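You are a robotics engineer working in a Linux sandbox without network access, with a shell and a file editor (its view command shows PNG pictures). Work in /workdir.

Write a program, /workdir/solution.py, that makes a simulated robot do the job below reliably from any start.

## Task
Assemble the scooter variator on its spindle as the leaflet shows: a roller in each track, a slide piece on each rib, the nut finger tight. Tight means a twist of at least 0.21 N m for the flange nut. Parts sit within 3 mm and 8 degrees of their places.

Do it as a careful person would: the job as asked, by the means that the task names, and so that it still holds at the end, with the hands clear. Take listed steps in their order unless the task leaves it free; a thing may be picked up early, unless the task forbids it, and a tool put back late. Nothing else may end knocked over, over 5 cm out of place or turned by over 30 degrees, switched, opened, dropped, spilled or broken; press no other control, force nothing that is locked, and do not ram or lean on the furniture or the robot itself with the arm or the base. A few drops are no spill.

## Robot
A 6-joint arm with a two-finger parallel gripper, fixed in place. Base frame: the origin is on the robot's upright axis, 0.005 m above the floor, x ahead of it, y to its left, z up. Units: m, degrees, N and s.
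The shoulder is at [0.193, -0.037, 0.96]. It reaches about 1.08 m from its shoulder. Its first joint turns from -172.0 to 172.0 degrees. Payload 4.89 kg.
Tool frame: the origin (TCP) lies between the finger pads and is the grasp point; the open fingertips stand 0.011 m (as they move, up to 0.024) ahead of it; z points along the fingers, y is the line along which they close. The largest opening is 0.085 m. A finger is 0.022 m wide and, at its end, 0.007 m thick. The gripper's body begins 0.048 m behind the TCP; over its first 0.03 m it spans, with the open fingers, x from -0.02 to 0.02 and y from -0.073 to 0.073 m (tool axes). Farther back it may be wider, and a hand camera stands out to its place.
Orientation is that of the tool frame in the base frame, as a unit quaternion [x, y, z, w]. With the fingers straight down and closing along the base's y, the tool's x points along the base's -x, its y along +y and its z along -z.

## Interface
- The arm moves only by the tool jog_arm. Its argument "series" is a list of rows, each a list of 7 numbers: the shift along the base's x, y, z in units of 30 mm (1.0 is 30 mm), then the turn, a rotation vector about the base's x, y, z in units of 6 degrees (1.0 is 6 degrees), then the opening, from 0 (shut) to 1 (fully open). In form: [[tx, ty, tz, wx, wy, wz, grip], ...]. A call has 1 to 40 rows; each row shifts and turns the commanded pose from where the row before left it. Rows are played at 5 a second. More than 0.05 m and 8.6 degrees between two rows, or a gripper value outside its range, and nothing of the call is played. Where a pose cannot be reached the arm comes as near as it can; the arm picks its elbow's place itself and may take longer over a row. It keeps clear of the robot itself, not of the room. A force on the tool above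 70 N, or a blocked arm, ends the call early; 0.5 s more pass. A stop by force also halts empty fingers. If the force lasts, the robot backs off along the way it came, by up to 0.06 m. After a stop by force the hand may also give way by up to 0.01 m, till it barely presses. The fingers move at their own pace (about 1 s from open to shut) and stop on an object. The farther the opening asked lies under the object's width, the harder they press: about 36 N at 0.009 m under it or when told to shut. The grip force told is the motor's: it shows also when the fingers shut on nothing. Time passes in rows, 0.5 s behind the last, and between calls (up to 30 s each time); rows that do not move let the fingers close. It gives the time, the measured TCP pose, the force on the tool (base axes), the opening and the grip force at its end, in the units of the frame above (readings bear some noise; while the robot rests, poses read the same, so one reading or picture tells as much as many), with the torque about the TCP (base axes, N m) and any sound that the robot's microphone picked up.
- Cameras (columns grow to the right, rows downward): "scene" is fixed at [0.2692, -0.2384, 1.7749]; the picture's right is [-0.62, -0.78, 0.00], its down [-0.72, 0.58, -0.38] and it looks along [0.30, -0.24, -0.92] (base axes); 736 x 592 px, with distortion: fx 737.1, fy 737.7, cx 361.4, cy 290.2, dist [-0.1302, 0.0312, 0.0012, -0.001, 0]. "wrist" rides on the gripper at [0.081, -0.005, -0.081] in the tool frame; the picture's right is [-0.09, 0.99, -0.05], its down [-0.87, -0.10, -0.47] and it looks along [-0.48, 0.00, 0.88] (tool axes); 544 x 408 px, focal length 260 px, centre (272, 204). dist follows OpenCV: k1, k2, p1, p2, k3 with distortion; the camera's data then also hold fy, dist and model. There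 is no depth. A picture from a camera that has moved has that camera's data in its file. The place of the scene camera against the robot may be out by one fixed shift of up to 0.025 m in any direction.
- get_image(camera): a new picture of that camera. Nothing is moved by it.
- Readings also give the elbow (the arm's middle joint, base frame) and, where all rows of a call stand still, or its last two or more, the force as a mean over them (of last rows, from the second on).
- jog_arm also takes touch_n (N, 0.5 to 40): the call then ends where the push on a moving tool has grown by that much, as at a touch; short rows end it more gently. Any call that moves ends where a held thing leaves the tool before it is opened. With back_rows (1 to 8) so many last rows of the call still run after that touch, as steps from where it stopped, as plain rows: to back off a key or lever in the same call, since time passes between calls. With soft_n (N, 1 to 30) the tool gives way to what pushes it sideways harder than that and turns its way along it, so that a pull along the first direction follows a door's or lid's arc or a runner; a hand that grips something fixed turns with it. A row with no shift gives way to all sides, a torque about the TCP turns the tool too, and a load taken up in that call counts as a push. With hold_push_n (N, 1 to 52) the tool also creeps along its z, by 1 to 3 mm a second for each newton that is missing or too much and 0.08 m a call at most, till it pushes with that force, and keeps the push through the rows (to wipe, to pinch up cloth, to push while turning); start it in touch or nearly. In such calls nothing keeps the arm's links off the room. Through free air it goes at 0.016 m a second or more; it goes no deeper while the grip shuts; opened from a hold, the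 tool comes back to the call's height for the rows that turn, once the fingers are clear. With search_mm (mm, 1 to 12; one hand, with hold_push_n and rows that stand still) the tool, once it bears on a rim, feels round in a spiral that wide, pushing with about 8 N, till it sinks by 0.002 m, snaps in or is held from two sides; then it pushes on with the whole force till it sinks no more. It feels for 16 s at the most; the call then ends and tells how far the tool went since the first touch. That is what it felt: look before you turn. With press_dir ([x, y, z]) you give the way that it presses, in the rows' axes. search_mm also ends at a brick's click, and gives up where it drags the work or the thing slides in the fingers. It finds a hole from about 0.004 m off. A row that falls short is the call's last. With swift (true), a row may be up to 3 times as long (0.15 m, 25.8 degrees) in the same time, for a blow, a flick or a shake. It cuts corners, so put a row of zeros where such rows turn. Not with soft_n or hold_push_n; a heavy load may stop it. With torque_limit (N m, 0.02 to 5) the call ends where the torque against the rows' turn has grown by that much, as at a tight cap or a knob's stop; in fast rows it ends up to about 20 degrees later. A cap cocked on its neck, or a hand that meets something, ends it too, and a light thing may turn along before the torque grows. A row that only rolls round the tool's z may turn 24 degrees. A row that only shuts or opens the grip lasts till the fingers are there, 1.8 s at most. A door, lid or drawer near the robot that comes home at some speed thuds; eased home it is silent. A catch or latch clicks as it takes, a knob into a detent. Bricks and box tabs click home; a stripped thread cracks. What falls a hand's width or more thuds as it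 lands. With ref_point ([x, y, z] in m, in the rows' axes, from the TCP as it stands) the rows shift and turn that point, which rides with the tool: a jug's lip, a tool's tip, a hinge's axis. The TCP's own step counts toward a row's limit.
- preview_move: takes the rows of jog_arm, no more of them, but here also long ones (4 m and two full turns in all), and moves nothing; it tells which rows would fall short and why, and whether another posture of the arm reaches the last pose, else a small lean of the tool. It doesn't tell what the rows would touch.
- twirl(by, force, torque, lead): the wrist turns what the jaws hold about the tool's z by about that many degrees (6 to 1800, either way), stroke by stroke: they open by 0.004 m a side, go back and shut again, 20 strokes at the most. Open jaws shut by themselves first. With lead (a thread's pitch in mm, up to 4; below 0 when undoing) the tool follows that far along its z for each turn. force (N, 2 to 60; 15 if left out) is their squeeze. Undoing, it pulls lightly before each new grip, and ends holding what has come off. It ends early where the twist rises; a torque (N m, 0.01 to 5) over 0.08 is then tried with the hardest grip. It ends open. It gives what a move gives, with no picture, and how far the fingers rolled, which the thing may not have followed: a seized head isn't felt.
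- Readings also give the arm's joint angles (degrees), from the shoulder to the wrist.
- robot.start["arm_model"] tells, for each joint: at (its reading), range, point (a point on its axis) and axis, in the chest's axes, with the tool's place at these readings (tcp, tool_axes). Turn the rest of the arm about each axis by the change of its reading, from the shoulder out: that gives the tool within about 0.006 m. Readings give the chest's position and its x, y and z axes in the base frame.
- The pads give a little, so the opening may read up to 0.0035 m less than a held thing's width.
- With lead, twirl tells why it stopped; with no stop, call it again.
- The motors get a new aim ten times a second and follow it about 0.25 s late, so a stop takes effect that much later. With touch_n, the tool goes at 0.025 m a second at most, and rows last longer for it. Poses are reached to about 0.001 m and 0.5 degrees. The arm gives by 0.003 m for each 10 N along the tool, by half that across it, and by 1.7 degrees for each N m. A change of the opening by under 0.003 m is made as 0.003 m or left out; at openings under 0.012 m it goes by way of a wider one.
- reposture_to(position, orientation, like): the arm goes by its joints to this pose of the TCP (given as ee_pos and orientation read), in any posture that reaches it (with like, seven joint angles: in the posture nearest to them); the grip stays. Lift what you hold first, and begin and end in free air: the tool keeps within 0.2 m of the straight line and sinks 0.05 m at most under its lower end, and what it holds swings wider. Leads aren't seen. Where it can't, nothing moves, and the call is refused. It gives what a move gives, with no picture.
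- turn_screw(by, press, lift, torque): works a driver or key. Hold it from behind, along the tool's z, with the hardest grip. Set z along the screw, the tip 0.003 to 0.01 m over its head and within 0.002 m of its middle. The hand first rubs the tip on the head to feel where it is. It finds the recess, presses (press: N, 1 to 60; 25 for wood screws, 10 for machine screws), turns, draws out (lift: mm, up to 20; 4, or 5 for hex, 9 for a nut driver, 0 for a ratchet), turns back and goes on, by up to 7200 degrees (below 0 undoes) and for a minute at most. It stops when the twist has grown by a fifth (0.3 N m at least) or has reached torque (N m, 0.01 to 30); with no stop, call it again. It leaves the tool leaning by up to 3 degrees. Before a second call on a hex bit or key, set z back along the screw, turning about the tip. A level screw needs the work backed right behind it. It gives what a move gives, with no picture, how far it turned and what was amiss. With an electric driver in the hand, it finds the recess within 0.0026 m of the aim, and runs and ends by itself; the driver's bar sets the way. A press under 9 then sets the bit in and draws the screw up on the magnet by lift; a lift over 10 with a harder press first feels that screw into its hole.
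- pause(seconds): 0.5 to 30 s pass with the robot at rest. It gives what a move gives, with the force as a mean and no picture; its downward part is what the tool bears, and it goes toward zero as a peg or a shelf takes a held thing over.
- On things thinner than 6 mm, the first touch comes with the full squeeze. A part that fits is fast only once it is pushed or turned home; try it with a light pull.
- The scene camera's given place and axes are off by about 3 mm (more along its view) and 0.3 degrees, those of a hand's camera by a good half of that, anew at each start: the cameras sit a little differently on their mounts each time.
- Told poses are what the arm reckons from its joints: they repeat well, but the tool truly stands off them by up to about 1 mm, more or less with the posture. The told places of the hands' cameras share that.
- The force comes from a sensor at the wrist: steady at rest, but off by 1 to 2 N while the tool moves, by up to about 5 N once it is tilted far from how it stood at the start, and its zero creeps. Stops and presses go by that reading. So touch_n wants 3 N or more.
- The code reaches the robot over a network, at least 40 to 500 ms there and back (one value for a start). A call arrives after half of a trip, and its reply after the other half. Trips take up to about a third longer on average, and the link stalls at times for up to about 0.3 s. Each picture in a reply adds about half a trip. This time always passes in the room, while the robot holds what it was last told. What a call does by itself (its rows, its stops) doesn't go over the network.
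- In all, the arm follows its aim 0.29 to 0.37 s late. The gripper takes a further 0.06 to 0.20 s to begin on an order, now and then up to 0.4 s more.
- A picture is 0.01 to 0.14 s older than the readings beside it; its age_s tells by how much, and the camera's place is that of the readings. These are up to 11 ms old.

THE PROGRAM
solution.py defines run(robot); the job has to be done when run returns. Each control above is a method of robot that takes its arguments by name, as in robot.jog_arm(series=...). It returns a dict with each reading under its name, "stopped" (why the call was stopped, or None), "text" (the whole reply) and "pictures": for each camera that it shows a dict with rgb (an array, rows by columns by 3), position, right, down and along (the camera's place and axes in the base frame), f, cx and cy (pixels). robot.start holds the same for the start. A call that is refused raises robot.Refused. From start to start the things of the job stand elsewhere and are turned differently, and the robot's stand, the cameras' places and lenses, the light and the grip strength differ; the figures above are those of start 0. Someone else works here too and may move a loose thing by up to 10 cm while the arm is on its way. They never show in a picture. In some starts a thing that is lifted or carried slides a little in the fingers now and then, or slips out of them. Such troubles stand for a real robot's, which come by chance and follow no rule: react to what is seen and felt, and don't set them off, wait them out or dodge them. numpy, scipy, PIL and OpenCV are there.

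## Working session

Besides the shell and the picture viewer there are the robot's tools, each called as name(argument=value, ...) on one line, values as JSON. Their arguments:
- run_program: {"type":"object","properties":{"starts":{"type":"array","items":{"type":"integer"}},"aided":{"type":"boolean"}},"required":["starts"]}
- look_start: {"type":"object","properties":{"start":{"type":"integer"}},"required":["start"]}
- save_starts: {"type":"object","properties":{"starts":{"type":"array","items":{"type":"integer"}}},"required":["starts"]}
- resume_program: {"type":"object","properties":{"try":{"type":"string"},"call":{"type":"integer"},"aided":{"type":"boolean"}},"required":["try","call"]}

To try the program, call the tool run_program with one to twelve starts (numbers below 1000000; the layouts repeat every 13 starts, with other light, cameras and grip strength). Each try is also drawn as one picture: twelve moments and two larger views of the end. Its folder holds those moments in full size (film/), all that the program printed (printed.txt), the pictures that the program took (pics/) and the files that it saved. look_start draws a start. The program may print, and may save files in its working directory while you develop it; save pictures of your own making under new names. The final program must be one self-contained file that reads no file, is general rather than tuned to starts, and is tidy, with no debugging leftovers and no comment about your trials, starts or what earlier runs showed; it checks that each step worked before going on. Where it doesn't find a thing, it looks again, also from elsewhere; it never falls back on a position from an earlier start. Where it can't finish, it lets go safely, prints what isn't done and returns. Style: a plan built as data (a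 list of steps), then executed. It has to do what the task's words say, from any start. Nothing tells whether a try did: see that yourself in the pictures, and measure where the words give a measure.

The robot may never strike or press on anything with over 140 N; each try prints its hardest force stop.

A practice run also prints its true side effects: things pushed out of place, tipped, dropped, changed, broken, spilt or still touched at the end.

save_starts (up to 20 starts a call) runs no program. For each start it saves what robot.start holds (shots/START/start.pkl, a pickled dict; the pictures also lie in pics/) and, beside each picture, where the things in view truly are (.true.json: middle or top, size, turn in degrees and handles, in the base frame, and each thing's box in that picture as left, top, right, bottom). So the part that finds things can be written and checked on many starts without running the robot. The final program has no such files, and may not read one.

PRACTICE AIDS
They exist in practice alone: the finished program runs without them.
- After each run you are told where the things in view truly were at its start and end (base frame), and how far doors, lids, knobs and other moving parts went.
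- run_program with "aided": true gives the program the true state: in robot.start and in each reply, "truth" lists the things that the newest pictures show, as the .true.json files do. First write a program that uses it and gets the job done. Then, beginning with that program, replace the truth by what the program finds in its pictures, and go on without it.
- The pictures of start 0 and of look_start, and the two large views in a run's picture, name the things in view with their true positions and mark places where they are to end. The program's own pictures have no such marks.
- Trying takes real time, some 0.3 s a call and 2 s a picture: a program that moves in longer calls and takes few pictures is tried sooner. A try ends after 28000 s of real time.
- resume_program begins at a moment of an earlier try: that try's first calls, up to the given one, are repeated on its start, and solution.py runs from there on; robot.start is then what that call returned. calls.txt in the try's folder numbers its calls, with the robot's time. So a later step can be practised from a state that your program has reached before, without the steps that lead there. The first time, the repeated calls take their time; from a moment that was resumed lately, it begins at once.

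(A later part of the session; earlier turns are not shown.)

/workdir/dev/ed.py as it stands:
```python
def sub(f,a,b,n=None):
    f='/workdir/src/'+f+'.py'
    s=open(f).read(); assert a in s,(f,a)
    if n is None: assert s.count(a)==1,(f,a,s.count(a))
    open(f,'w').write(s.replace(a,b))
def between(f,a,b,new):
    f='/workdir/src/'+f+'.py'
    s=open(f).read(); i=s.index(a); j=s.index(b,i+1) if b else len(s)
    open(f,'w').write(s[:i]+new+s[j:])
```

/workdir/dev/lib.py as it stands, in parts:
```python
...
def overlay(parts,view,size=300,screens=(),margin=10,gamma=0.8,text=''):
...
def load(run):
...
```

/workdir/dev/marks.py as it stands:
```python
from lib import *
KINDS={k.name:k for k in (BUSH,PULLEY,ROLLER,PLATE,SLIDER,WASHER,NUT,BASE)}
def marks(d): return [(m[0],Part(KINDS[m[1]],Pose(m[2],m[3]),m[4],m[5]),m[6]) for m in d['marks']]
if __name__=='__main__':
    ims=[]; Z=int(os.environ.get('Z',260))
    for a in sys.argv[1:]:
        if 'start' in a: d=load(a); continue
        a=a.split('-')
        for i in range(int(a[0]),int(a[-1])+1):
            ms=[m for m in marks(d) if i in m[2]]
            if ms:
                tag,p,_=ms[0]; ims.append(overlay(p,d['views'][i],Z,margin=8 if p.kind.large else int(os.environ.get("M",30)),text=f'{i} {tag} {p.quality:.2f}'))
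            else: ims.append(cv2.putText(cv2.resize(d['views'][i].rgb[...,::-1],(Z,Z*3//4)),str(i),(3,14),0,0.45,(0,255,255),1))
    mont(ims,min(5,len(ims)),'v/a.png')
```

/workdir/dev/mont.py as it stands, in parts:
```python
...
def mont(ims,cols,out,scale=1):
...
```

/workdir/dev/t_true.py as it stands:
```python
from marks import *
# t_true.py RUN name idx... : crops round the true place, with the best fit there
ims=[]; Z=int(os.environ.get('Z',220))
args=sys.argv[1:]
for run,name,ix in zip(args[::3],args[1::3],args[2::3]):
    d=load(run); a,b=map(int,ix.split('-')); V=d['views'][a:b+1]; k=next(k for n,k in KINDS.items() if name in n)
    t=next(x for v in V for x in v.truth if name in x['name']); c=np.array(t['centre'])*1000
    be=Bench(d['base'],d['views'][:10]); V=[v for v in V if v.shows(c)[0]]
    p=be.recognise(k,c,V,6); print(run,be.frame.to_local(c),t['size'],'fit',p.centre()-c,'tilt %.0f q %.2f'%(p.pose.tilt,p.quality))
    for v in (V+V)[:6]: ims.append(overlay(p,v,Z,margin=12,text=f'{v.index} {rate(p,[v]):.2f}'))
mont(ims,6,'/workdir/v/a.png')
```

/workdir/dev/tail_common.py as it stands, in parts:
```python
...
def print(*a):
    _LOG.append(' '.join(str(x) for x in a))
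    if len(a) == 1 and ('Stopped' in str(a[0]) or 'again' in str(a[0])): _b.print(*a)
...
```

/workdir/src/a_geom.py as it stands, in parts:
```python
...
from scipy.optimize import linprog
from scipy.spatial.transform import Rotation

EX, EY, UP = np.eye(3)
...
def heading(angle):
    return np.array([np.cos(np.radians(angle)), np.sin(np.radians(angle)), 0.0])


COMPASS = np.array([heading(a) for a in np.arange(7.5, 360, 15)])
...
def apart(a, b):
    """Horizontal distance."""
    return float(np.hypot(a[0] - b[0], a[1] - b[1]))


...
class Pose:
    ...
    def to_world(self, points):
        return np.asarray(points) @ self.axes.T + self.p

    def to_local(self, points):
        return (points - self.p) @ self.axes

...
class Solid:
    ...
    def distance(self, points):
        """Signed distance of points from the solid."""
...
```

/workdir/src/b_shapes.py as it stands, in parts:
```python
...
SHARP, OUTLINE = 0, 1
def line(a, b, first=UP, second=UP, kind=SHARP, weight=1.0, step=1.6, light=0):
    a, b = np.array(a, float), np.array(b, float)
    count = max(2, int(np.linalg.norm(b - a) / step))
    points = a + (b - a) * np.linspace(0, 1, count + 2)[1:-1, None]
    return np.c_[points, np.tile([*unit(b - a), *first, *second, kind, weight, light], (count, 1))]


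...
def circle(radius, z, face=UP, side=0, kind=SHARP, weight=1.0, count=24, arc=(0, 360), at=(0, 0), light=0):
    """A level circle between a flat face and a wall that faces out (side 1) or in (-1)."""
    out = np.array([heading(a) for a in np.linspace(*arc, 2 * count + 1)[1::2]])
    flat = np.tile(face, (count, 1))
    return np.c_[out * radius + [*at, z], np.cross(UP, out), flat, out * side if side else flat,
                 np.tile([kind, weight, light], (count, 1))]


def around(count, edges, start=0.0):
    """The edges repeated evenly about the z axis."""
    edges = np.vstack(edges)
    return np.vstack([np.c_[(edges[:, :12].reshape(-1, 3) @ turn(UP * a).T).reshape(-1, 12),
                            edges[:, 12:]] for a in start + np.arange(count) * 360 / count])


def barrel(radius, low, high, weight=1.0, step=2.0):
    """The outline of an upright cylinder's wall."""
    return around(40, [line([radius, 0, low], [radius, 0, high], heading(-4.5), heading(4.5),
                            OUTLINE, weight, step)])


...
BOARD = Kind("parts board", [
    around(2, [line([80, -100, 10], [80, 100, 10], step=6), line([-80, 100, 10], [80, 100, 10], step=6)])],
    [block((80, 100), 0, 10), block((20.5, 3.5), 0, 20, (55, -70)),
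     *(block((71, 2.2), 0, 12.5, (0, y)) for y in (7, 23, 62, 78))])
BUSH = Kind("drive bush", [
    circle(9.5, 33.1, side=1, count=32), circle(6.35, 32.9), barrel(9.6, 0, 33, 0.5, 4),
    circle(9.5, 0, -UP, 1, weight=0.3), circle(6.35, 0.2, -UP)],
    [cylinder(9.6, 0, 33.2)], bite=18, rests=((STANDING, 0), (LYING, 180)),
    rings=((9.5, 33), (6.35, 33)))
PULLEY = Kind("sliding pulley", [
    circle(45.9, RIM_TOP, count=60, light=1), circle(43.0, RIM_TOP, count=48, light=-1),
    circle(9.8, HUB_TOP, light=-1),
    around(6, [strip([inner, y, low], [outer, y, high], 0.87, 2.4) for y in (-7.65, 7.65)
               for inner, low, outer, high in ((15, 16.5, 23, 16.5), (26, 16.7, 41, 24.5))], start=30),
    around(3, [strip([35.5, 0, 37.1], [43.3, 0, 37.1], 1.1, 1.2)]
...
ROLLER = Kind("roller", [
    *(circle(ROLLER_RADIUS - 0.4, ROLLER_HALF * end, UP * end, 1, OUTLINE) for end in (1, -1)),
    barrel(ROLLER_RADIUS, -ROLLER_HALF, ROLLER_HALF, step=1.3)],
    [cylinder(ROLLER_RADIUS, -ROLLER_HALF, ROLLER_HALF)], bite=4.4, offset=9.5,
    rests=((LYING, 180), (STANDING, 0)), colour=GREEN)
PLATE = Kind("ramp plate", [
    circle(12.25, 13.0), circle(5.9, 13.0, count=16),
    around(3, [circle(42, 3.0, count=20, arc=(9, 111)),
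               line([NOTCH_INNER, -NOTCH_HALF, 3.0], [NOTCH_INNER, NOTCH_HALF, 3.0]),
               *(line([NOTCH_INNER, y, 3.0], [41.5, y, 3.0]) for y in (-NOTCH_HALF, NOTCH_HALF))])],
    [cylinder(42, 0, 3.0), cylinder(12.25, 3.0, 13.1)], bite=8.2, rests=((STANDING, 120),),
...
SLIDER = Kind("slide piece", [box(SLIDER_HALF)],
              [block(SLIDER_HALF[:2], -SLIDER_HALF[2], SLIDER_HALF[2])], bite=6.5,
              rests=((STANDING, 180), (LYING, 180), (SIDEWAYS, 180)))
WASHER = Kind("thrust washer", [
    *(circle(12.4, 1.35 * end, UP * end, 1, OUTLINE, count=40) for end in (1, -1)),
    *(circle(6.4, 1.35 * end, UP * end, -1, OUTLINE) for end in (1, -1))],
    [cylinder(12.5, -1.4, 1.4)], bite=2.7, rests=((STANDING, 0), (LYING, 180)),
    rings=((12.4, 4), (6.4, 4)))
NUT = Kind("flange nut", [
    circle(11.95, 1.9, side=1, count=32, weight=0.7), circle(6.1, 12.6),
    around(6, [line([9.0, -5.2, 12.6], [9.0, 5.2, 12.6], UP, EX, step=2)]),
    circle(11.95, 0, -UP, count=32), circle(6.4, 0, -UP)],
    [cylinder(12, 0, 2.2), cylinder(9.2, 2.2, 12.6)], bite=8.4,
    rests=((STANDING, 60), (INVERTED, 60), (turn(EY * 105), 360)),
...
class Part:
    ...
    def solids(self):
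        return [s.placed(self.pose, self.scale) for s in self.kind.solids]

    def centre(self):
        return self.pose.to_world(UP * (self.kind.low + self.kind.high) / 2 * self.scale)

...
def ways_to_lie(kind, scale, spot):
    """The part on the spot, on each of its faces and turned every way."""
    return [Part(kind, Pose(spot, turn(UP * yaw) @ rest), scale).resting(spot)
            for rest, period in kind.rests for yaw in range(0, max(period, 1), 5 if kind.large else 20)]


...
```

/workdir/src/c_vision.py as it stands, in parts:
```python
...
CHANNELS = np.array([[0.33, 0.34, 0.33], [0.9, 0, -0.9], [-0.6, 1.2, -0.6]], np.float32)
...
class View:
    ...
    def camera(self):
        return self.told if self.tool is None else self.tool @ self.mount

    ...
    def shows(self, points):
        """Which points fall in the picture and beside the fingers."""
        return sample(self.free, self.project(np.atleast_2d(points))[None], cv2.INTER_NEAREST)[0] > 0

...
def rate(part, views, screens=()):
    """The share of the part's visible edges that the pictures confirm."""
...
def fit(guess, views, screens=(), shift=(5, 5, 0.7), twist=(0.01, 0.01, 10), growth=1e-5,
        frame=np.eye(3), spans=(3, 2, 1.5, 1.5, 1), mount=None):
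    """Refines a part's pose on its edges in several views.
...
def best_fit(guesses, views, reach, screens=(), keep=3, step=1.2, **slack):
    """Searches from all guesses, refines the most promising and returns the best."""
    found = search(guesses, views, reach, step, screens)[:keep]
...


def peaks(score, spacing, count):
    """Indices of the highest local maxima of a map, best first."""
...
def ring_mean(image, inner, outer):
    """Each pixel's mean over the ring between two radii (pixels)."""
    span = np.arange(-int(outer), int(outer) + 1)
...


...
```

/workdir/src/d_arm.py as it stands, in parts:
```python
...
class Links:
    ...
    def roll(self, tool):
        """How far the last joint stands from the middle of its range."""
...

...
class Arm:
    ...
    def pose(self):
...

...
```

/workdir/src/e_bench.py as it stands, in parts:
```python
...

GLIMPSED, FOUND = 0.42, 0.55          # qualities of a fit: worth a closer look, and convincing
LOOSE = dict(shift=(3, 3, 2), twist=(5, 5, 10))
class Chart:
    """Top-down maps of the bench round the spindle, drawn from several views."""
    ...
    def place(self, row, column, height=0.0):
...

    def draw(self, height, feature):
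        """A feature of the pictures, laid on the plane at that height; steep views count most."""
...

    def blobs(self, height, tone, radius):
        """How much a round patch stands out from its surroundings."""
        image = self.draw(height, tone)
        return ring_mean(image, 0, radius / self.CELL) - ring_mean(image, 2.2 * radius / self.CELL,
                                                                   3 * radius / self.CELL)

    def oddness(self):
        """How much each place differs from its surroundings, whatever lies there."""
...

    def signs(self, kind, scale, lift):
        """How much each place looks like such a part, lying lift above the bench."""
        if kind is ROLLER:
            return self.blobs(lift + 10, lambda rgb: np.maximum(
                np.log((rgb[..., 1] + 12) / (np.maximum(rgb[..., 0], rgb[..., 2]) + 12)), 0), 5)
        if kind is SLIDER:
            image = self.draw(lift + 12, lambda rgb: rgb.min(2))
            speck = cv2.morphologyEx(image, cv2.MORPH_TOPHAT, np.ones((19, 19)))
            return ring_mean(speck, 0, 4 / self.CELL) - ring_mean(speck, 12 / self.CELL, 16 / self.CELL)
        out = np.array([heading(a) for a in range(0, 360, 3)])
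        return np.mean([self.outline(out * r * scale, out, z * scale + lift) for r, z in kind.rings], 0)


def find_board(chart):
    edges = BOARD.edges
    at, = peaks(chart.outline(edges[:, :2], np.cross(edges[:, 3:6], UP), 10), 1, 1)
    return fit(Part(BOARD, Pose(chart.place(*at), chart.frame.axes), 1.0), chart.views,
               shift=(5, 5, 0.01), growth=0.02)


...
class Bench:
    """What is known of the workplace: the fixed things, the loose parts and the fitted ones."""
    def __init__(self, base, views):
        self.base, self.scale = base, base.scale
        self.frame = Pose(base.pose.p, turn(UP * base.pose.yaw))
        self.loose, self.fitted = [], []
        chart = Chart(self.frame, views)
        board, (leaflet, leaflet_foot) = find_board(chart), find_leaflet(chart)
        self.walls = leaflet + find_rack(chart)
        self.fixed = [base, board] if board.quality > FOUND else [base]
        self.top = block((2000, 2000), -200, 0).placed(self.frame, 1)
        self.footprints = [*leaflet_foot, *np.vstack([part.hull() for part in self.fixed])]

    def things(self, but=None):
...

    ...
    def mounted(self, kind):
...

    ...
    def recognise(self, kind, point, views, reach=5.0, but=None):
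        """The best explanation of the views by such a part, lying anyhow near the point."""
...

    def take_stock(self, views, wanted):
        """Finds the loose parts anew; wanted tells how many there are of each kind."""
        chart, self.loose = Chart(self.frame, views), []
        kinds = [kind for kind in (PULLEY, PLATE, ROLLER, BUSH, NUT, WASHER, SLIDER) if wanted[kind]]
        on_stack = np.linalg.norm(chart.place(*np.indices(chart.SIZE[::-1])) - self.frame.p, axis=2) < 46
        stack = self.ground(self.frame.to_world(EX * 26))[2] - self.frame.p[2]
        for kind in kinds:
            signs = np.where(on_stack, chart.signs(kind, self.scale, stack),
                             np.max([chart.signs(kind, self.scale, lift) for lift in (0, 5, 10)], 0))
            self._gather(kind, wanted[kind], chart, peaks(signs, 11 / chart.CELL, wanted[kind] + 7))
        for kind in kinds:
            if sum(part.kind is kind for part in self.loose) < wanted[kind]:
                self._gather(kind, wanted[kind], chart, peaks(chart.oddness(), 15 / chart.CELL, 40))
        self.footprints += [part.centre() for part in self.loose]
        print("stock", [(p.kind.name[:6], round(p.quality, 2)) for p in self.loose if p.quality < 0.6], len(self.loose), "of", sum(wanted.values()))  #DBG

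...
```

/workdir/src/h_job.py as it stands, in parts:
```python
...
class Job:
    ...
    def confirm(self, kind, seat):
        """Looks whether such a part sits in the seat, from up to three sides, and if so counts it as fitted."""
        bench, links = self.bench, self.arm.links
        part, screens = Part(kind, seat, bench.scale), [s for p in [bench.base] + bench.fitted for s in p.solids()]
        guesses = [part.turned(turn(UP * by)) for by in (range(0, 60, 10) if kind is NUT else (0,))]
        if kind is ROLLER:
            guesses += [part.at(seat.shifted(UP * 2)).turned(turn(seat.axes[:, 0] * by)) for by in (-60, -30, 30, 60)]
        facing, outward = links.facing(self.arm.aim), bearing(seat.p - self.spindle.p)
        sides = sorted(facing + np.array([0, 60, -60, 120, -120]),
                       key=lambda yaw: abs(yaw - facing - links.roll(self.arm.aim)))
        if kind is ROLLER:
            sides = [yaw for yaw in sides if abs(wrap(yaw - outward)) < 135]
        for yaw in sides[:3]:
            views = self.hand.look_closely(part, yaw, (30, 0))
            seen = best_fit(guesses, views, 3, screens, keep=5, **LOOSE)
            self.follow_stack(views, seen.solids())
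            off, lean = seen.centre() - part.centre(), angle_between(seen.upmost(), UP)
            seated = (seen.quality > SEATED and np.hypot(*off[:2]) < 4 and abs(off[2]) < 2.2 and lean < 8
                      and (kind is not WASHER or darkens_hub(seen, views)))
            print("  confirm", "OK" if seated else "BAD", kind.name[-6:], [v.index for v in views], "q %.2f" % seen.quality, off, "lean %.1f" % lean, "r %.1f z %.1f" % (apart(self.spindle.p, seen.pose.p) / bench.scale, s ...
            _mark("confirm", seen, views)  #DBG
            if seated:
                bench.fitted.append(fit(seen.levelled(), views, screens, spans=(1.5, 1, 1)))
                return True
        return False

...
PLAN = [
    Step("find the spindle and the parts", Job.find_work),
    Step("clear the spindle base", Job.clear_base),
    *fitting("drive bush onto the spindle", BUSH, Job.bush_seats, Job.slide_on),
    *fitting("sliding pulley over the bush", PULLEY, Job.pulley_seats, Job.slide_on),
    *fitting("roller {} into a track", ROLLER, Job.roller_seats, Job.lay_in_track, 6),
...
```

```bash
cd /workdir/dev && cp -r ../src /tmp/src_ctx5 && python - <<'EOF'
from ed import *
sub('a_geom','from scipy.spatial.transform','from scipy.spatial import ConvexHull\nfrom scipy.spatial.transform')
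sub('e_bench','GLIMPSED, FOUND = 0.42, 0.55          # qualities of a fit: worth a closer look, and convincing',
 'GLIMPSED, FOUND, SURE = 0.42, 0.5, 0.62       # qualities of a fit')
sub('e_bench','board.quality > FOUND','board.quality > 0.55')
between('e_bench','    def blobs(self','    def signs(','''    def views_of(self, point):
        """The nearest and steepest views that show the point."""
        return sorted((view for view in self.views if view.shows(point)[0]),
                      key=lambda view: np.linalg.norm((view.camera.p - point) * [1.5, 1.5, 1]))[:5]

    def colours(self):
        """The bench's brightness and hues, blurred to the size of a small part."""
        mix = CHANNELS.T * np.float32([1, 3, 3])
        return ring_mean(self.draw(12, lambda rgb: np.log(rgb + 12) @ mix), 0, 6 / self.CELL)

    def spots(self, image, radius, inner, outer):
        """How much a round patch stands out from a ring about it."""
        return ring_mean(image, 0, radius / self.CELL) - ring_mean(image, inner / self.CELL, outer / self.CELL)

''')
between('e_bench','        if kind is ROLLER:\n            return self.blobs','        out = np.array([heading(a) for a in range(0, 360, 3)])','''        if kind is ROLLER:
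            green = self.draw(lift + 10, lambda rgb: np.maximum(
                np.log((rgb[..., 1] + 12) / (np.maximum(rgb[..., 0], rgb[..., 2]) + 12)), 0))
            return self.spots(green, 5, 11, 15)
        if kind is SLIDER:
            white = self.draw(lift + 12, lambda rgb: rgb.min(2))
            return self.spots(cv2.morphologyEx(white, cv2.MORPH_TOPHAT, np.ones((19, 19))), 4, 12, 16)
''')
sub('e_bench','def find_board(chart):','''def oddness(colours):
    """How much each place on a chart differs from most of its surroundings."""
    gaps = [np.linalg.norm(colours - np.roll(colours, step, (0, 1)), axis=2)
            for step in np.int32(COMPASS[:, :2] * 26 / Chart.CELL)]
    return np.sort(gaps, 0)[4]


def find_board(chart):''')
sub('e_bench','''        self.loose, self.fitted = [], []
        chart = Chart(self.frame, views)
''','''        self.loose, self.fitted, self.doubted = [], [], []
        chart = Chart(self.frame, views)
        self.first_colours = chart.colours()
''')
between('e_bench','    def take_stock(',None,'''    def doubt(self, part):
        """Forgets a loose part that was not what it seemed, or not there."""
        self.loose.remove(part)
        self.doubted.append(part)

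    def inside(self, points):
        """How far each point lies inside the area on which the things of the job have stood."""
        sides = ConvexHull(np.array(self.footprints)[:, :2]).equations
        return -(points[..., :2] @ sides[:, :2].T + sides[:, 2]).max(-1)

    def take_stock(self, views, wanted):
        """Checks the loose parts it knows and looks for the others; wanted counts them by kind.

        Parts in plain sight come first. The rest may lie anyhow, most likely where the bench has changed.
        """
        chart = Chart(self.frame, views)
        self.loose = [part for part in self.loose if best_fit(
            [part], chart.views_of(part.centre()), 3, self.solids(part), **LOOSE).quality > GLIMPSED]
        ground, colours = chart.place(*np.indices(chart.SIZE[::-1])), chart.colours()
        on_stack = np.linalg.norm(ground - self.frame.p, axis=2) < PULLEY.radius
        stack = self.ground(self.frame.to_world(EX * 26))[2] - self.frame.p[2]
        odd = oddness(colours) * np.all([self.inside(ground) > -50, *(w.distance(ground) > 0 for w in self.walls)], 0)
        new = np.minimum(odd, oddness(colours - self.first_colours))
        others = peaks(new + 0.2 * odd, 15 / chart.CELL, 24)
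        for least, more, bonus in ((SURE, [], 0 * new), (GLIMPSED, others, np.minimum(new, 0.25) * ~on_stack)):
            for kind in (PULLEY, PLATE, ROLLER, BUSH, NUT, WASHER, SLIDER):
                count = wanted[kind] - sum(part.kind is kind for part in self.loose)
                if count > 0:
                    signs = np.where(on_stack, chart.signs(kind, self.scale, stack),
                                     np.max([chart.signs(kind, self.scale, lift) for lift in (0, 5, 10)], 0))
                    cells = peaks(signs, 11 / chart.CELL, wanted[kind] + 7) + more
                    self.gather(kind, count, least, chart, {cell: bonus[cell] for cell in cells})
        self.footprints += [part.centre() for part in self.loose]
        print("stock", [(p.kind.name[:6], round(p.quality, 2)) for p in self.loose if p.quality < 0.6], len(self.loose), "of", sum(wanted.values()))  #DBG

    def gather(self, kind, count, least, chart, cells):
        """Examines the cells, each with its bonus, and adds up to count finds of at least that quality."""
        def taken(point, parts):
            return any(solid.distance(point) < (-1 if part.kind.large else 2)
                       or (apart(point, part.centre()) < 8 and part.kind is not BOARD)
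                       for part in parts for solid in part.solids())

        merits = {}
        for cell, bonus in cells.items():
            spot = self.ground(chart.place(*cell))
            views = chart.views_of(spot + UP * 8)
            if len(views) < 2 or taken(spot + UP * 4, self.things()):
                continue
            part = self.recognise(kind, spot, views)
            doubt = 0.15 * sum(other.kind is kind and apart(other.centre(), part.centre()) < 12
                               for other in self.doubted)
            if part.quality > least and not taken(part.centre(), self.things()):
                merits[part] = part.quality + bonus - doubt
            _cand(self, part, bonus, doubt, least)  #DBG
            if part.quality - doubt > SURE and part in merits:
                self.loose.append(part)
                count -= 1
                if not count:
                    return
        for part in sorted(merits, key=merits.get, reverse=True) if least < SURE else ():
            if count and not taken(part.centre(), self.things()):
                self.loose.append(part)
                count -= 1

    def free_spots(self, part):
        """Clear places on the bench top for a part, the roomiest and nearest first."""
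        spots = self.frame.to_world([[u, v, 0] for u in range(-300, 400, 15) for v in range(-240, 240, 15)])
        inside = self.inside(spots)
        room = np.min([solid.distance(spots + UP * 2) for solid in self.solids() + self.walls], 0) - part.kind.radius
        merit = (np.minimum(room, 35) + 0.6 * np.minimum(inside, 50)
                 - 0.03 * np.linalg.norm(spots - part.centre(), axis=1))
        return [spots[i] for i in np.argsort(-merit) if inside[i] > 5 and room[i] > 4]
''')
sub('b_shapes','for yaw in range(0, max(period, 1), 5 if kind.large else 20)]','for yaw in range(0, max(period, 1), 5 if kind.large else 15)]')
EOF
grep -n "FOUND" ../src/*.py
echo 'def _cand(*a): pass' >> lib.py; echo 'def _cand(*a): pass' >> tail_common.py
cat > t_again.py <<'EOF'
# t_again.py RUN name a-b ... : replays a later survey with that part missing
from marks import *
import lib
args=sys.argv[1:]
W=Counter(s.arguments[0] for s in PLAN if s.arguments)
for run,name,ix in zip(args[::3],args[1::3],args[2::3]):
    d=load(run); a,b=map(int,ix.split('-')); V=d['views'][a:b+1]; k=next(k for n,k in KINDS.items() if name in n)
    be=Bench(d['base'],d['views'][:10]); be.take_stock(d['views'][:10],W)
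    log=open(f'/workdir/runs/{run}/log.txt').read().split('\n'); oks=[l for l in log if 'confirm' in l]
    for (tag,p,idx),l in zip([m for m in marks(d) if m[0]=='confirm'],oks):
        if idx[0]<a and 'OK' in l: be.fitted.append(p)
    for tag,p,idx in marks(d):
        if tag=='pick' and idx[0]<a: be.loose=[x for x in be.loose if not(x.kind is p.kind and apart(x.centre(),p.centre())<10)]
    want={kk:n-len(be.mounted(kk)) for kk,n in W.items()}; out=[]
    lib._cand=lambda s,p,bonus,doubt,least: out.append((p.quality+bonus,p.kind.name[-6:],s.frame.to_local(p.centre()).round(),'q %.2f b %.2f tilt %.0f'%(p.quality,bonus,p.pose.tilt))) if p.quality>0.4 else 0
    before=list(be.loose); t=time.time(); be.take_stock(V,want); lib._cand=lambda *a:0
    tr=[be.frame.to_local(np.array(x['centre'])*1000).round() for v in V[:] for x in v.truth or [] if name in x['name']][:1]
    print(run,'true',tr,'new',[(p.kind.name[-6:],be.frame.to_local(p.centre()).round(),round(float(p.quality),2)) for p in be.loose if p not in before],len(be.loose),sum(want.values()),'%.0fs'%(time.time()-t))
    for o in sorted(out,key=lambda o:-o[0])[:5]: print('    ',*o[1:])
EOF
python t_again.py 019_start27 bush 13-18 019_start29 bush 16-21 019_start30 bush 17-22 019_start26 nut 141-146
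```

```text
../src/e_bench.py:4:GLIMPSED, FOUND, SURE = 0.42, 0.5, 0.62       # qualities of a fit
stock [] 14 of 14
stock [('drive ', np.float64(0.43))] 14 of 14
019_start27 true [array([70., 34., 13.])] new [('e bush', array([72., 35., 10.]), 0.43)] 14 14 7s
     e bush [72. 35. 10.] q 0.43 b 0.25 tilt 84
stock [] 14 of 14
stock [] 14 of 14
019_start29 true [array([128.,   2.,  21.])] new [('e bush', array([129.,   2.,  20.]), 0.62)] 14 14 4s
     e bush [129.   2.  20.] q 0.62 b 0.25 tilt 91
     e bush [ -56. -198.   35.] q 0.48 b 0.03 tilt 89
     e bush [ -56. -198.   35.] q 0.48 b 0.00 tilt 89
stock [] 14 of 14
stock [] 14 of 14
019_start30 true [array([103., 158.,  11.])] new [(' piece', array([ 44., 118.,   9.]), 0.84), ('e bush', array([-167.,  228.,   10.]), 0.69)] 14 14 6s
     e bush [-167.  228.   10.] q 0.69 b 0.23 tilt 93
      piece [ 44. 118.   9.] q 0.84 b 0.00 tilt 3
     e bush [112. 145.   9.] q 0.44 b 0.25 tilt 86
     e bush [115. 156.   8.] q 0.44 b 0.25 tilt 98
     e bush [ 94. 155.   7.] q 0.41 b 0.25 tilt 95
stock [] 14 of 14
stock [('flange', np.float64(0.52))] 1 of 1
019_start26 true [array([ 74., 142.,  12.])] new [('ge nut', array([ 74., 141.,  10.]), 0.52)] 1 1 13s
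     ge nut [ 74. 141.  10.] q 0.52 b 0.25 tilt 104
     ge nut [34. 65. 15.] q 0.46 b 0.25 tilt 116
```

```bash
cd /workdir/dev && python t_true.py 019_start27 bush 13-18 019_start29 bush 16-21 019_start30 bush 17-22 019_start26 nut 141-146
```

```text
019_start27 [70.5  33.84 13.38] [0.019, 0.019, 0.032] fit [-1.42  0.57 -0.92] tilt 81 q 0.58
019_start29 [128.38   2.27  20.84] [0.02, 0.02, 0.034] fit [-0.61 -0.63 -1.33] tilt 91 q 0.60
019_start30 [103.32 158.32  10.65] [0.02, 0.02, 0.035] fit [-2.49 -3.74 -3.26] tilt 100 q 0.44
019_start26 [ 74.29 141.88  12.06] [0.024, 0.024, 0.012] fit [-0.41  0.27 -1.92] tilt 104 q 0.52
```

View /workdir/v/a.png

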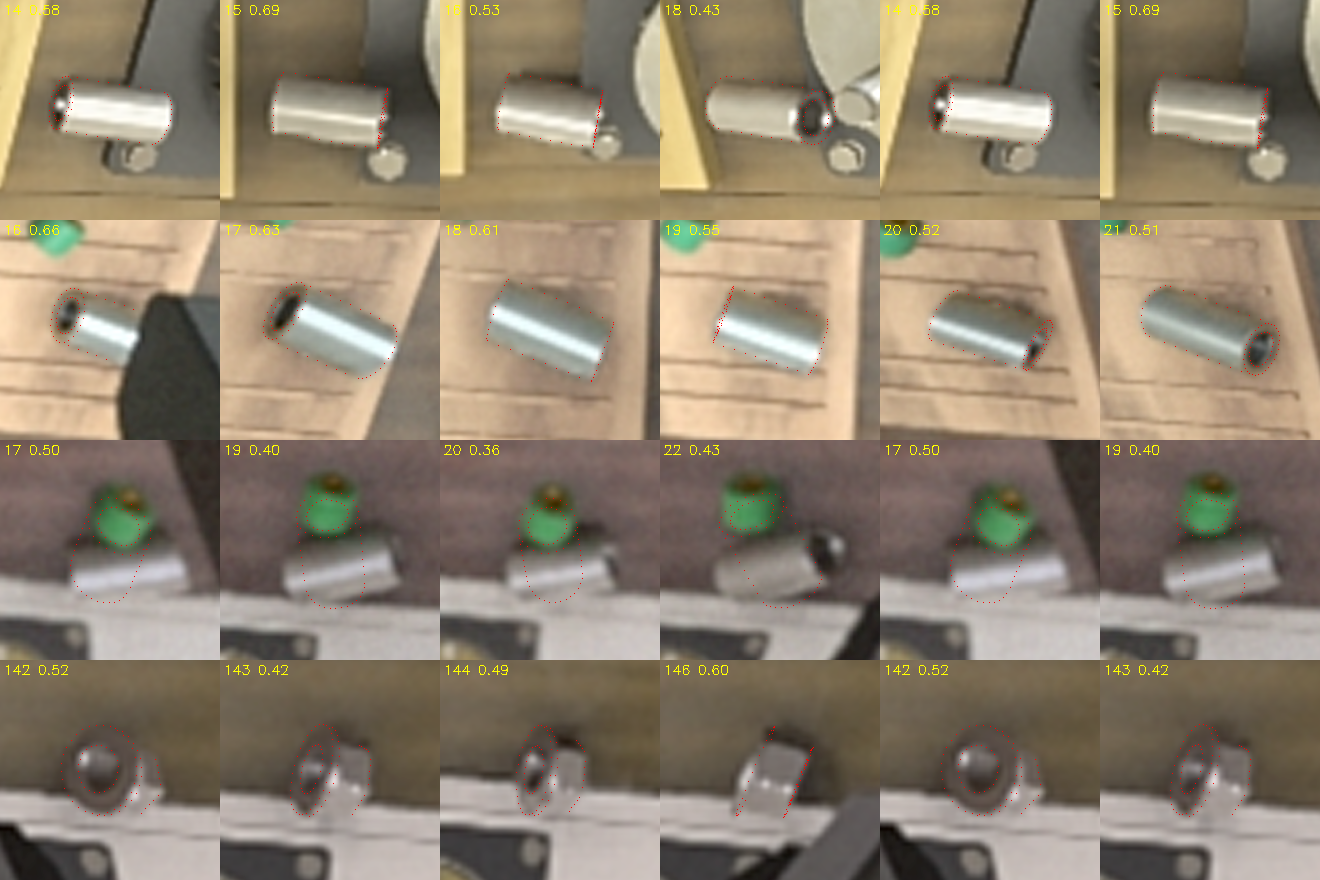

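```bash
cd /workdir/dev && python - <<'EOF'
from ed import *
sub('b_shapes','''    circle(9.5, 33.1, side=1, count=32), circle(6.35, 32.9), barrel(9.6, 0, 33, 0.5, 4),
    circle(9.5, 0, -UP, 1, weight=0.3), circle(6.35, 0.2, -UP)],''','''    circle(9.5, 33.1, UP, 1), circle(6.35, 32.9), barrel(9.6, 0, 33, step=2.5),
    circle(9.5, 0.1, -UP, 1), circle(6.35, 0.3, -UP)],''')
sub('b_shapes','''    around(6, [line([9.0, -5.2, 12.6], [9.0, 5.2, 12.6], UP, EX, step=2)]),
''','''    around(6, [line([9.0, -5.2, 12.6], [9.0, 5.2, 12.6], UP, EX, step=2),
               line([9.0, 5.2, 2.2], [9.0, 5.2, 12.6], EX, heading(60), OUTLINE, step=2)]),
''')
sub('e_bench','''        odd = oddness(colours) * np.all([self.inside(ground) > -50, *(w.distance(ground) > 0 for w in self.walls)], 0)
''','''        back = self.frame.to_local(self.footprints)[:, 1].max() + 5
        odd = oddness(colours) * (self.inside(ground) > -50) * (self.frame.to_local(ground)[..., 1] < back)
''')
EOF
cat > t_remark.py <<'EOF'
from marks import *
import collections
R=collections.defaultdict(list)
for run in sorted(glob.glob('/workdir/runs/01[78]_*')):
    d=load(os.path.basename(run)); M=marks(d)
    for tag,p,idx in M:
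        if any(n in p.kind.name for n in sys.argv[1:]):
            V=[d['views'][i] for i in idx]; scr=d['base'].solids()
            f=fit(p,V,scr,shift=(1,1,1 if len(V)>1 else .05),spans=(1.5,1,1)); R[p.kind.name,tag].append([p.quality,f.quality,apart(f.pose.p,p.pose.p),f.pose.p[2]-p.pose.p[2]])
for k,v in R.items(): print(k,len(v),'mean',np.mean(v,0),'min',np.min(v,0),'max',np.max(v,0))
EOF
python t_remark.py bush nut & python t_again.py 019_start27 bush 13-18 019_start29 bush 16-21 019_start30 bush 17-22 019_start26 nut 141-146 | grep -v ^stock; wait
```

```text
('drive bush', 'inspect') 16 mean [ 0.67  0.61  0.08 -0.02] min [ 0.55  0.5   0.02 -0.2 ] max [0.74 0.67 0.22 0.11]
('drive bush', 'pick') 16 mean [ 0.61  0.57  0.09 -0.  ] min [ 0.52  0.51  0.01 -0.  ] max [0.7  0.67 0.19 0.  ]
('drive bush', 'hold') 17 mean [ 0.61  0.61  0.06 -0.  ] min [ 0.49  0.55  0.01 -0.  ] max [0.68 0.69 0.12 0.  ]
('drive bush', 'confirm') 16 mean [ 0.64  0.64  0.06 -0.02] min [ 0.53  0.55  0.01 -0.2 ] max [0.75 0.75 0.14 0.26]
('flange nut', 'inspect') 12 mean [ 0.81  0.8   0.02 -0.  ] min [ 0.73  0.71  0.   -0.06] max [0.88 0.87 0.03 0.04]
('flange nut', 'pick') 12 mean [0.78 0.78 0.04 0.  ] min [ 0.64  0.65  0.   -0.  ] max [0.87 0.87 0.12 0.  ]
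('flange nut', 'hold') 11 mean [0.68 0.68 0.02 0.  ] min [ 0.6   0.59  0.01 -0.  ] max [0.73 0.73 0.04 0.  ]
('flange nut', 'confirm') 11 mean [ 0.76  0.75  0.01 -0.01] min [ 0.67  0.66  0.   -0.03] max [0.84 0.84 0.03 0.02]
019_start27 true [array([70., 34., 13.])] new [('e bush', array([70., 33., 12.]), 0.58)] 14 14 7s
     e bush [70. 33. 12.] q 0.58 b 0.25 tilt 80
019_start29 true [array([128.,   2.,  21.])] new [('e bush', array([129.,   2.,  20.]), 0.62)] 14 14 5s
     e bush [129.   2.  20.] q 0.62 b 0.25 tilt 89
019_start30 true [array([103., 158.,  11.])] new [(' piece', array([ 44., 118.,   9.]), 0.84)] 13 14 6s
      piece [ 44. 118.   9.] q 0.84 b 0.00 tilt 3
019_start26 true [array([ 74., 142.,  12.])] new [('ge nut', array([ 75., 142.,  10.]), 0.51)] 1 1 13s
     ge nut [ 75. 142.  10.] q 0.51 b 0.25 tilt 103
```

```bash
cd /workdir/dev && cat > t_x.py <<'EOF'
from marks import *
ims=[]
for run in ['018_start13','018_start19','017_start15']:
    d=load(run)
    for tag,p,idx in marks(d):
        if p.kind is BUSH and tag in('inspect','confirm'):
            for i in idx[:2]: ims.append(overlay(p,d['views'][i],400,margin=4,text=f'{tag} {rate(p,[d["views"][i]]):.2f}'))
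mont(ims[:12],4,'/workdir/v/a.png')
EOF
python t_x.py
```

```text
(no output)
```

View /workdir/v/a.png

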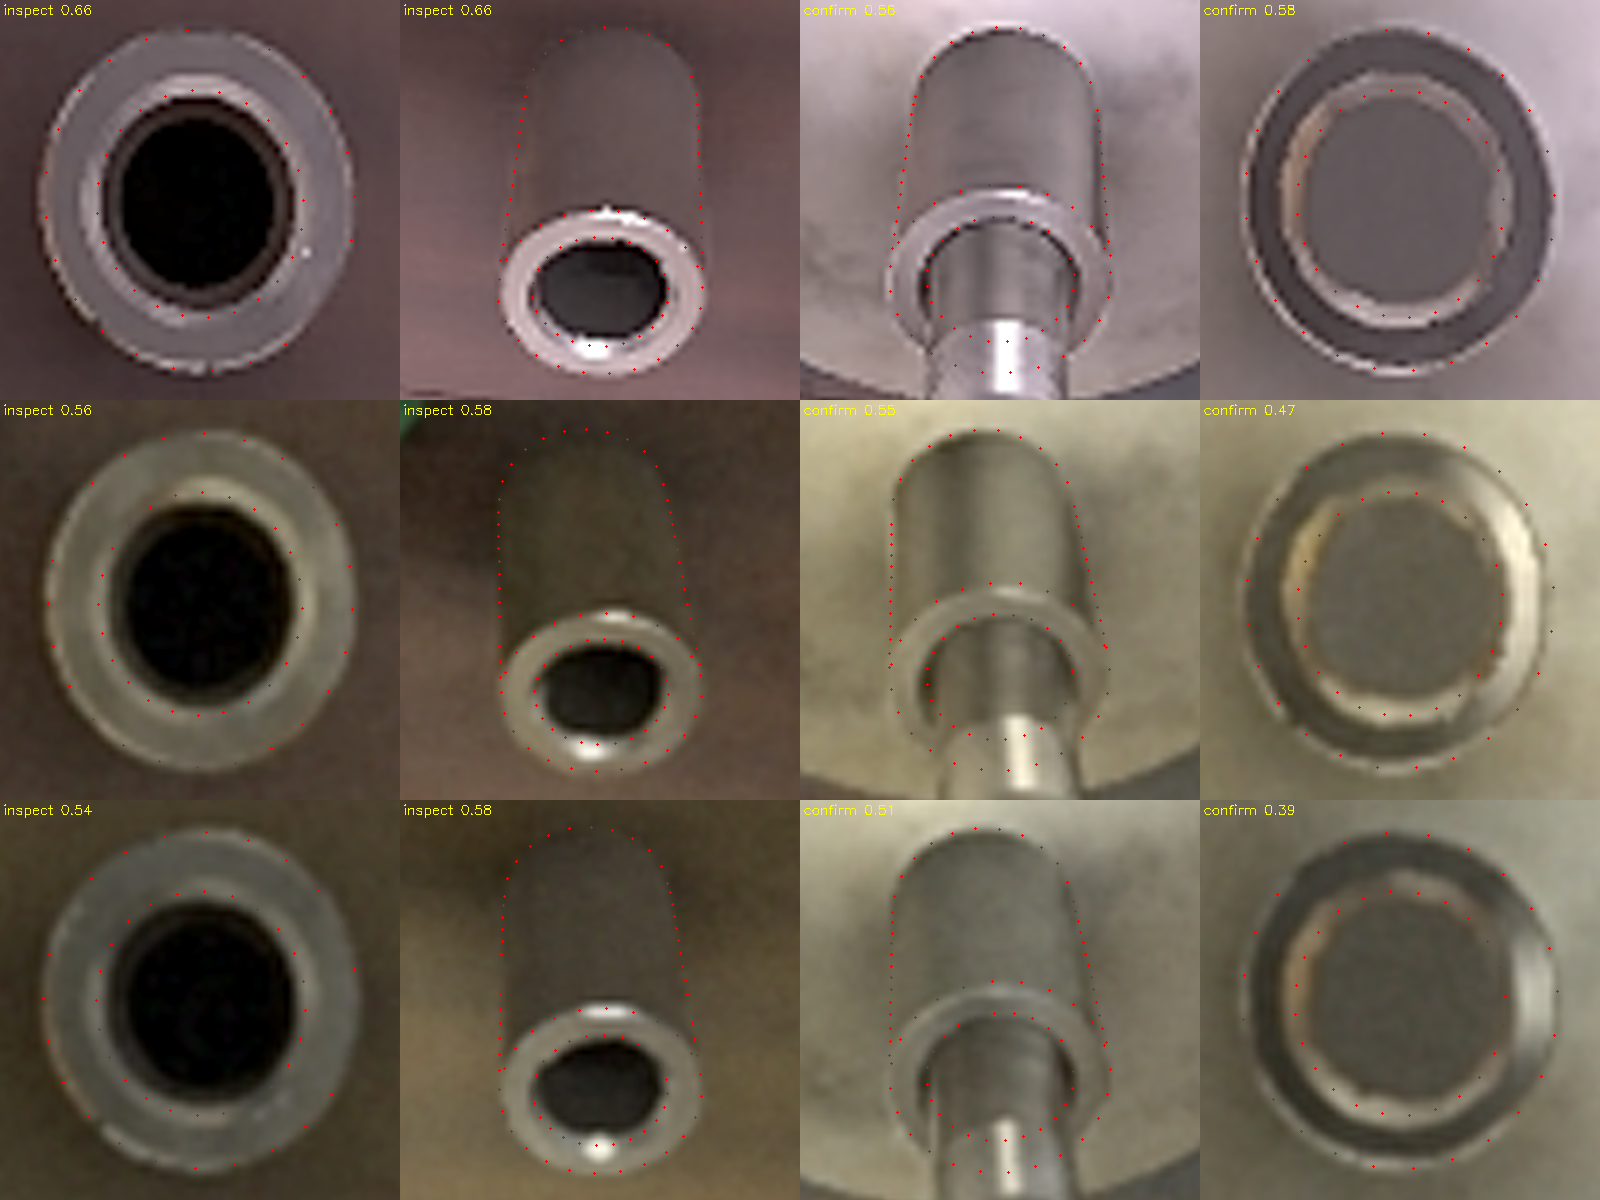

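```bash
cd /workdir/dev && cat > t_x.py <<'EOF'
from marks import *
import collections
C=[]
for run in sorted(glob.glob('/workdir/runs/01[78]_*')):
    d=load(os.path.basename(run))
    for tag,p,idx in marks(d):
        if p.kind is BUSH:
            C.append((tag,p,[d['views'][i] for i in idx],d['base'].solids()))
            if tag=='confirm': C.append(('empty',p,d['views'][6:8],d['base'].solids()))
            if tag=='inspect':
                ch=Chart(d['base'].pose,d['views'][:6]); C.append(('far',p,ch.views_of(p.centre()),d['base'].solids()))
for ro,zo,ri,zi,w in [(9.5,.1,6.35,.3,1),(9.5,.1,6.1,1.0,1),(9.5,.5,6.1,1.0,1),(9.5,.5,6.1,.5,1),(9.5,.5,5.9,1.0,1),(9.4,.3,6.0,.8,1),(9.5,.5,6.1,1.0,.6)]:
    BUSH.edges=np.vstack([circle(ro, 33.2-zo, UP, 1,count=32), circle(ri, 33.2-zi), barrel(9.55, 0, 33,w, step=2.5),circle(ro, zo, -UP, 1,count=32), circle(ri, zi, -UP)])
    R=collections.defaultdict(list)
    for tag,p,V,scr in C:
        f=fit(p,V,scr,shift=(1,1,1 if len(V)>1 else .05),spans=(2,1.5,1,1)); R[tag].append([f.quality,f.pose.p[2]-p.pose.p[2]])
    print(ro,zo,ri,zi,w,' | '.join('%s %.2f %.2f %.2f dz%.2f'%(k,np.mean(v,0)[0],np.min(v,0)[0],np.max(v,0)[0],np.mean(v,0)[1]) for k,v in R.items()))
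EOF
python t_x.py
```

```text
9.5 0.1 6.35 0.3 1 inspect 0.63 0.51 0.69 dz0.02 | far 0.80 0.75 0.83 dz0.23 | pick 0.57 0.49 0.68 dz-0.00 | hold 0.63 0.55 0.70 dz-0.00 | confirm 0.65 0.56 0.76 dz0.00 | empty 0.11 0.07 0.15 dz-0.09
9.5 0.1 6.1 1.0 1 inspect 0.72 0.61 0.78 dz0.10 | far 0.81 0.78 0.85 dz0.41 | pick 0.64 0.55 0.79 dz-0.00 | hold 0.65 0.58 0.70 dz-0.00 | confirm 0.65 0.54 0.75 dz0.02 | empty 0.11 0.07 0.17 dz-0.10
9.5 0.5 6.1 1.0 1 inspect 0.71 0.62 0.77 dz0.34 | far 0.81 0.78 0.86 dz0.56 | pick 0.63 0.54 0.78 dz0.00 | hold 0.63 0.58 0.67 dz0.00 | confirm 0.64 0.54 0.75 dz0.11 | empty 0.12 0.07 0.17 dz-0.11
9.5 0.5 6.1 0.5 1 inspect 0.69 0.60 0.76 dz0.20 | far 0.81 0.78 0.85 dz0.42 | pick 0.59 0.50 0.69 dz0.00 | hold 0.60 0.54 0.65 dz0.00 | confirm 0.64 0.55 0.74 dz-0.02 | empty 0.12 0.07 0.17 dz-0.09
9.5 0.5 5.9 1.0 1 inspect 0.74 0.65 0.80 dz0.42 | far 0.81 0.77 0.86 dz0.56 | pick 0.63 0.55 0.74 dz0.00 | hold 0.62 0.55 0.66 dz0.00 | confirm 0.64 0.54 0.74 dz-0.00 | empty 0.12 0.07 0.18 dz-0.12
9.4 0.3 6.0 0.8 1 inspect 0.70 0.61 0.76 dz0.23 | far 0.81 0.77 0.86 dz0.42 | pick 0.63 0.55 0.75 dz0.00 | hold 0.64 0.58 0.68 dz0.00 | confirm 0.67 0.56 0.78 dz0.07 | empty 0.12 0.06 0.17 dz-0.09
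9.5 0.5 6.1 1.0 0.6 inspect 0.73 0.63 0.79 dz0.34 | far 0.83 0.79 0.87 dz0.56 | pick 0.63 0.54 0.78 dz0.00 | hold 0.63 0.58 0.68 dz0.00 | confirm 0.65 0.56 0.76 dz0.11 | empty 0.12 0.07 0.18 dz-0.11
```

```bash
cd /workdir/dev && python - <<'EOF'
from ed import *
sub('b_shapes','''    circle(9.5, 33.1, UP, 1), circle(6.35, 32.9), barrel(9.6, 0, 33, step=2.5),
    circle(9.5, 0.1, -UP, 1), circle(6.35, 0.3, -UP)],''','''    circle(9.45, 33.1, UP, 1, count=32), circle(6.0, 32.2), barrel(9.55, 0, 33, step=2.5),
    circle(9.45, 0.1, -UP, 1, count=32), circle(6.0, 1.0, -UP)],''')
EOF
python t_true.py 019_start30 bush 17-22 019_start27 bush 13-18; cd ..; grep -h "confirm OK" runs/01[789]_*/log.txt | sed -E 's/.*confirm OK (.{6}).* q ([0-9.]+).*/\1 \2/' | awk '{k=substr($0,1,6); v=$NF; n[k]++; s[k]+=v; if(!(k in m)||v<m[k])m[k]=v} END{for(k in n) print k,n[k],s[k]/n[k],m[k]}'
```

```text
019_start30 [103.32 158.32  10.65] [0.02, 0.02, 0.035] fit [ 4.91 -0.3  -0.4 ] tilt 90 q 0.40
019_start27 [70.5  33.84 13.38] [0.019, 0.019, 0.032] fit [-1.18  0.37 -1.12] tilt 79 q 0.58
washer 12 0.708333 0.64
 plate 13 0.805385 0.73
pulley 18 0.785556 0.74
ge nut 11 0.759091 0.67
roller 101 0.74198 0.58
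 piece 38 0.804737 0.64
e bush 19 0.652632 0.53
```

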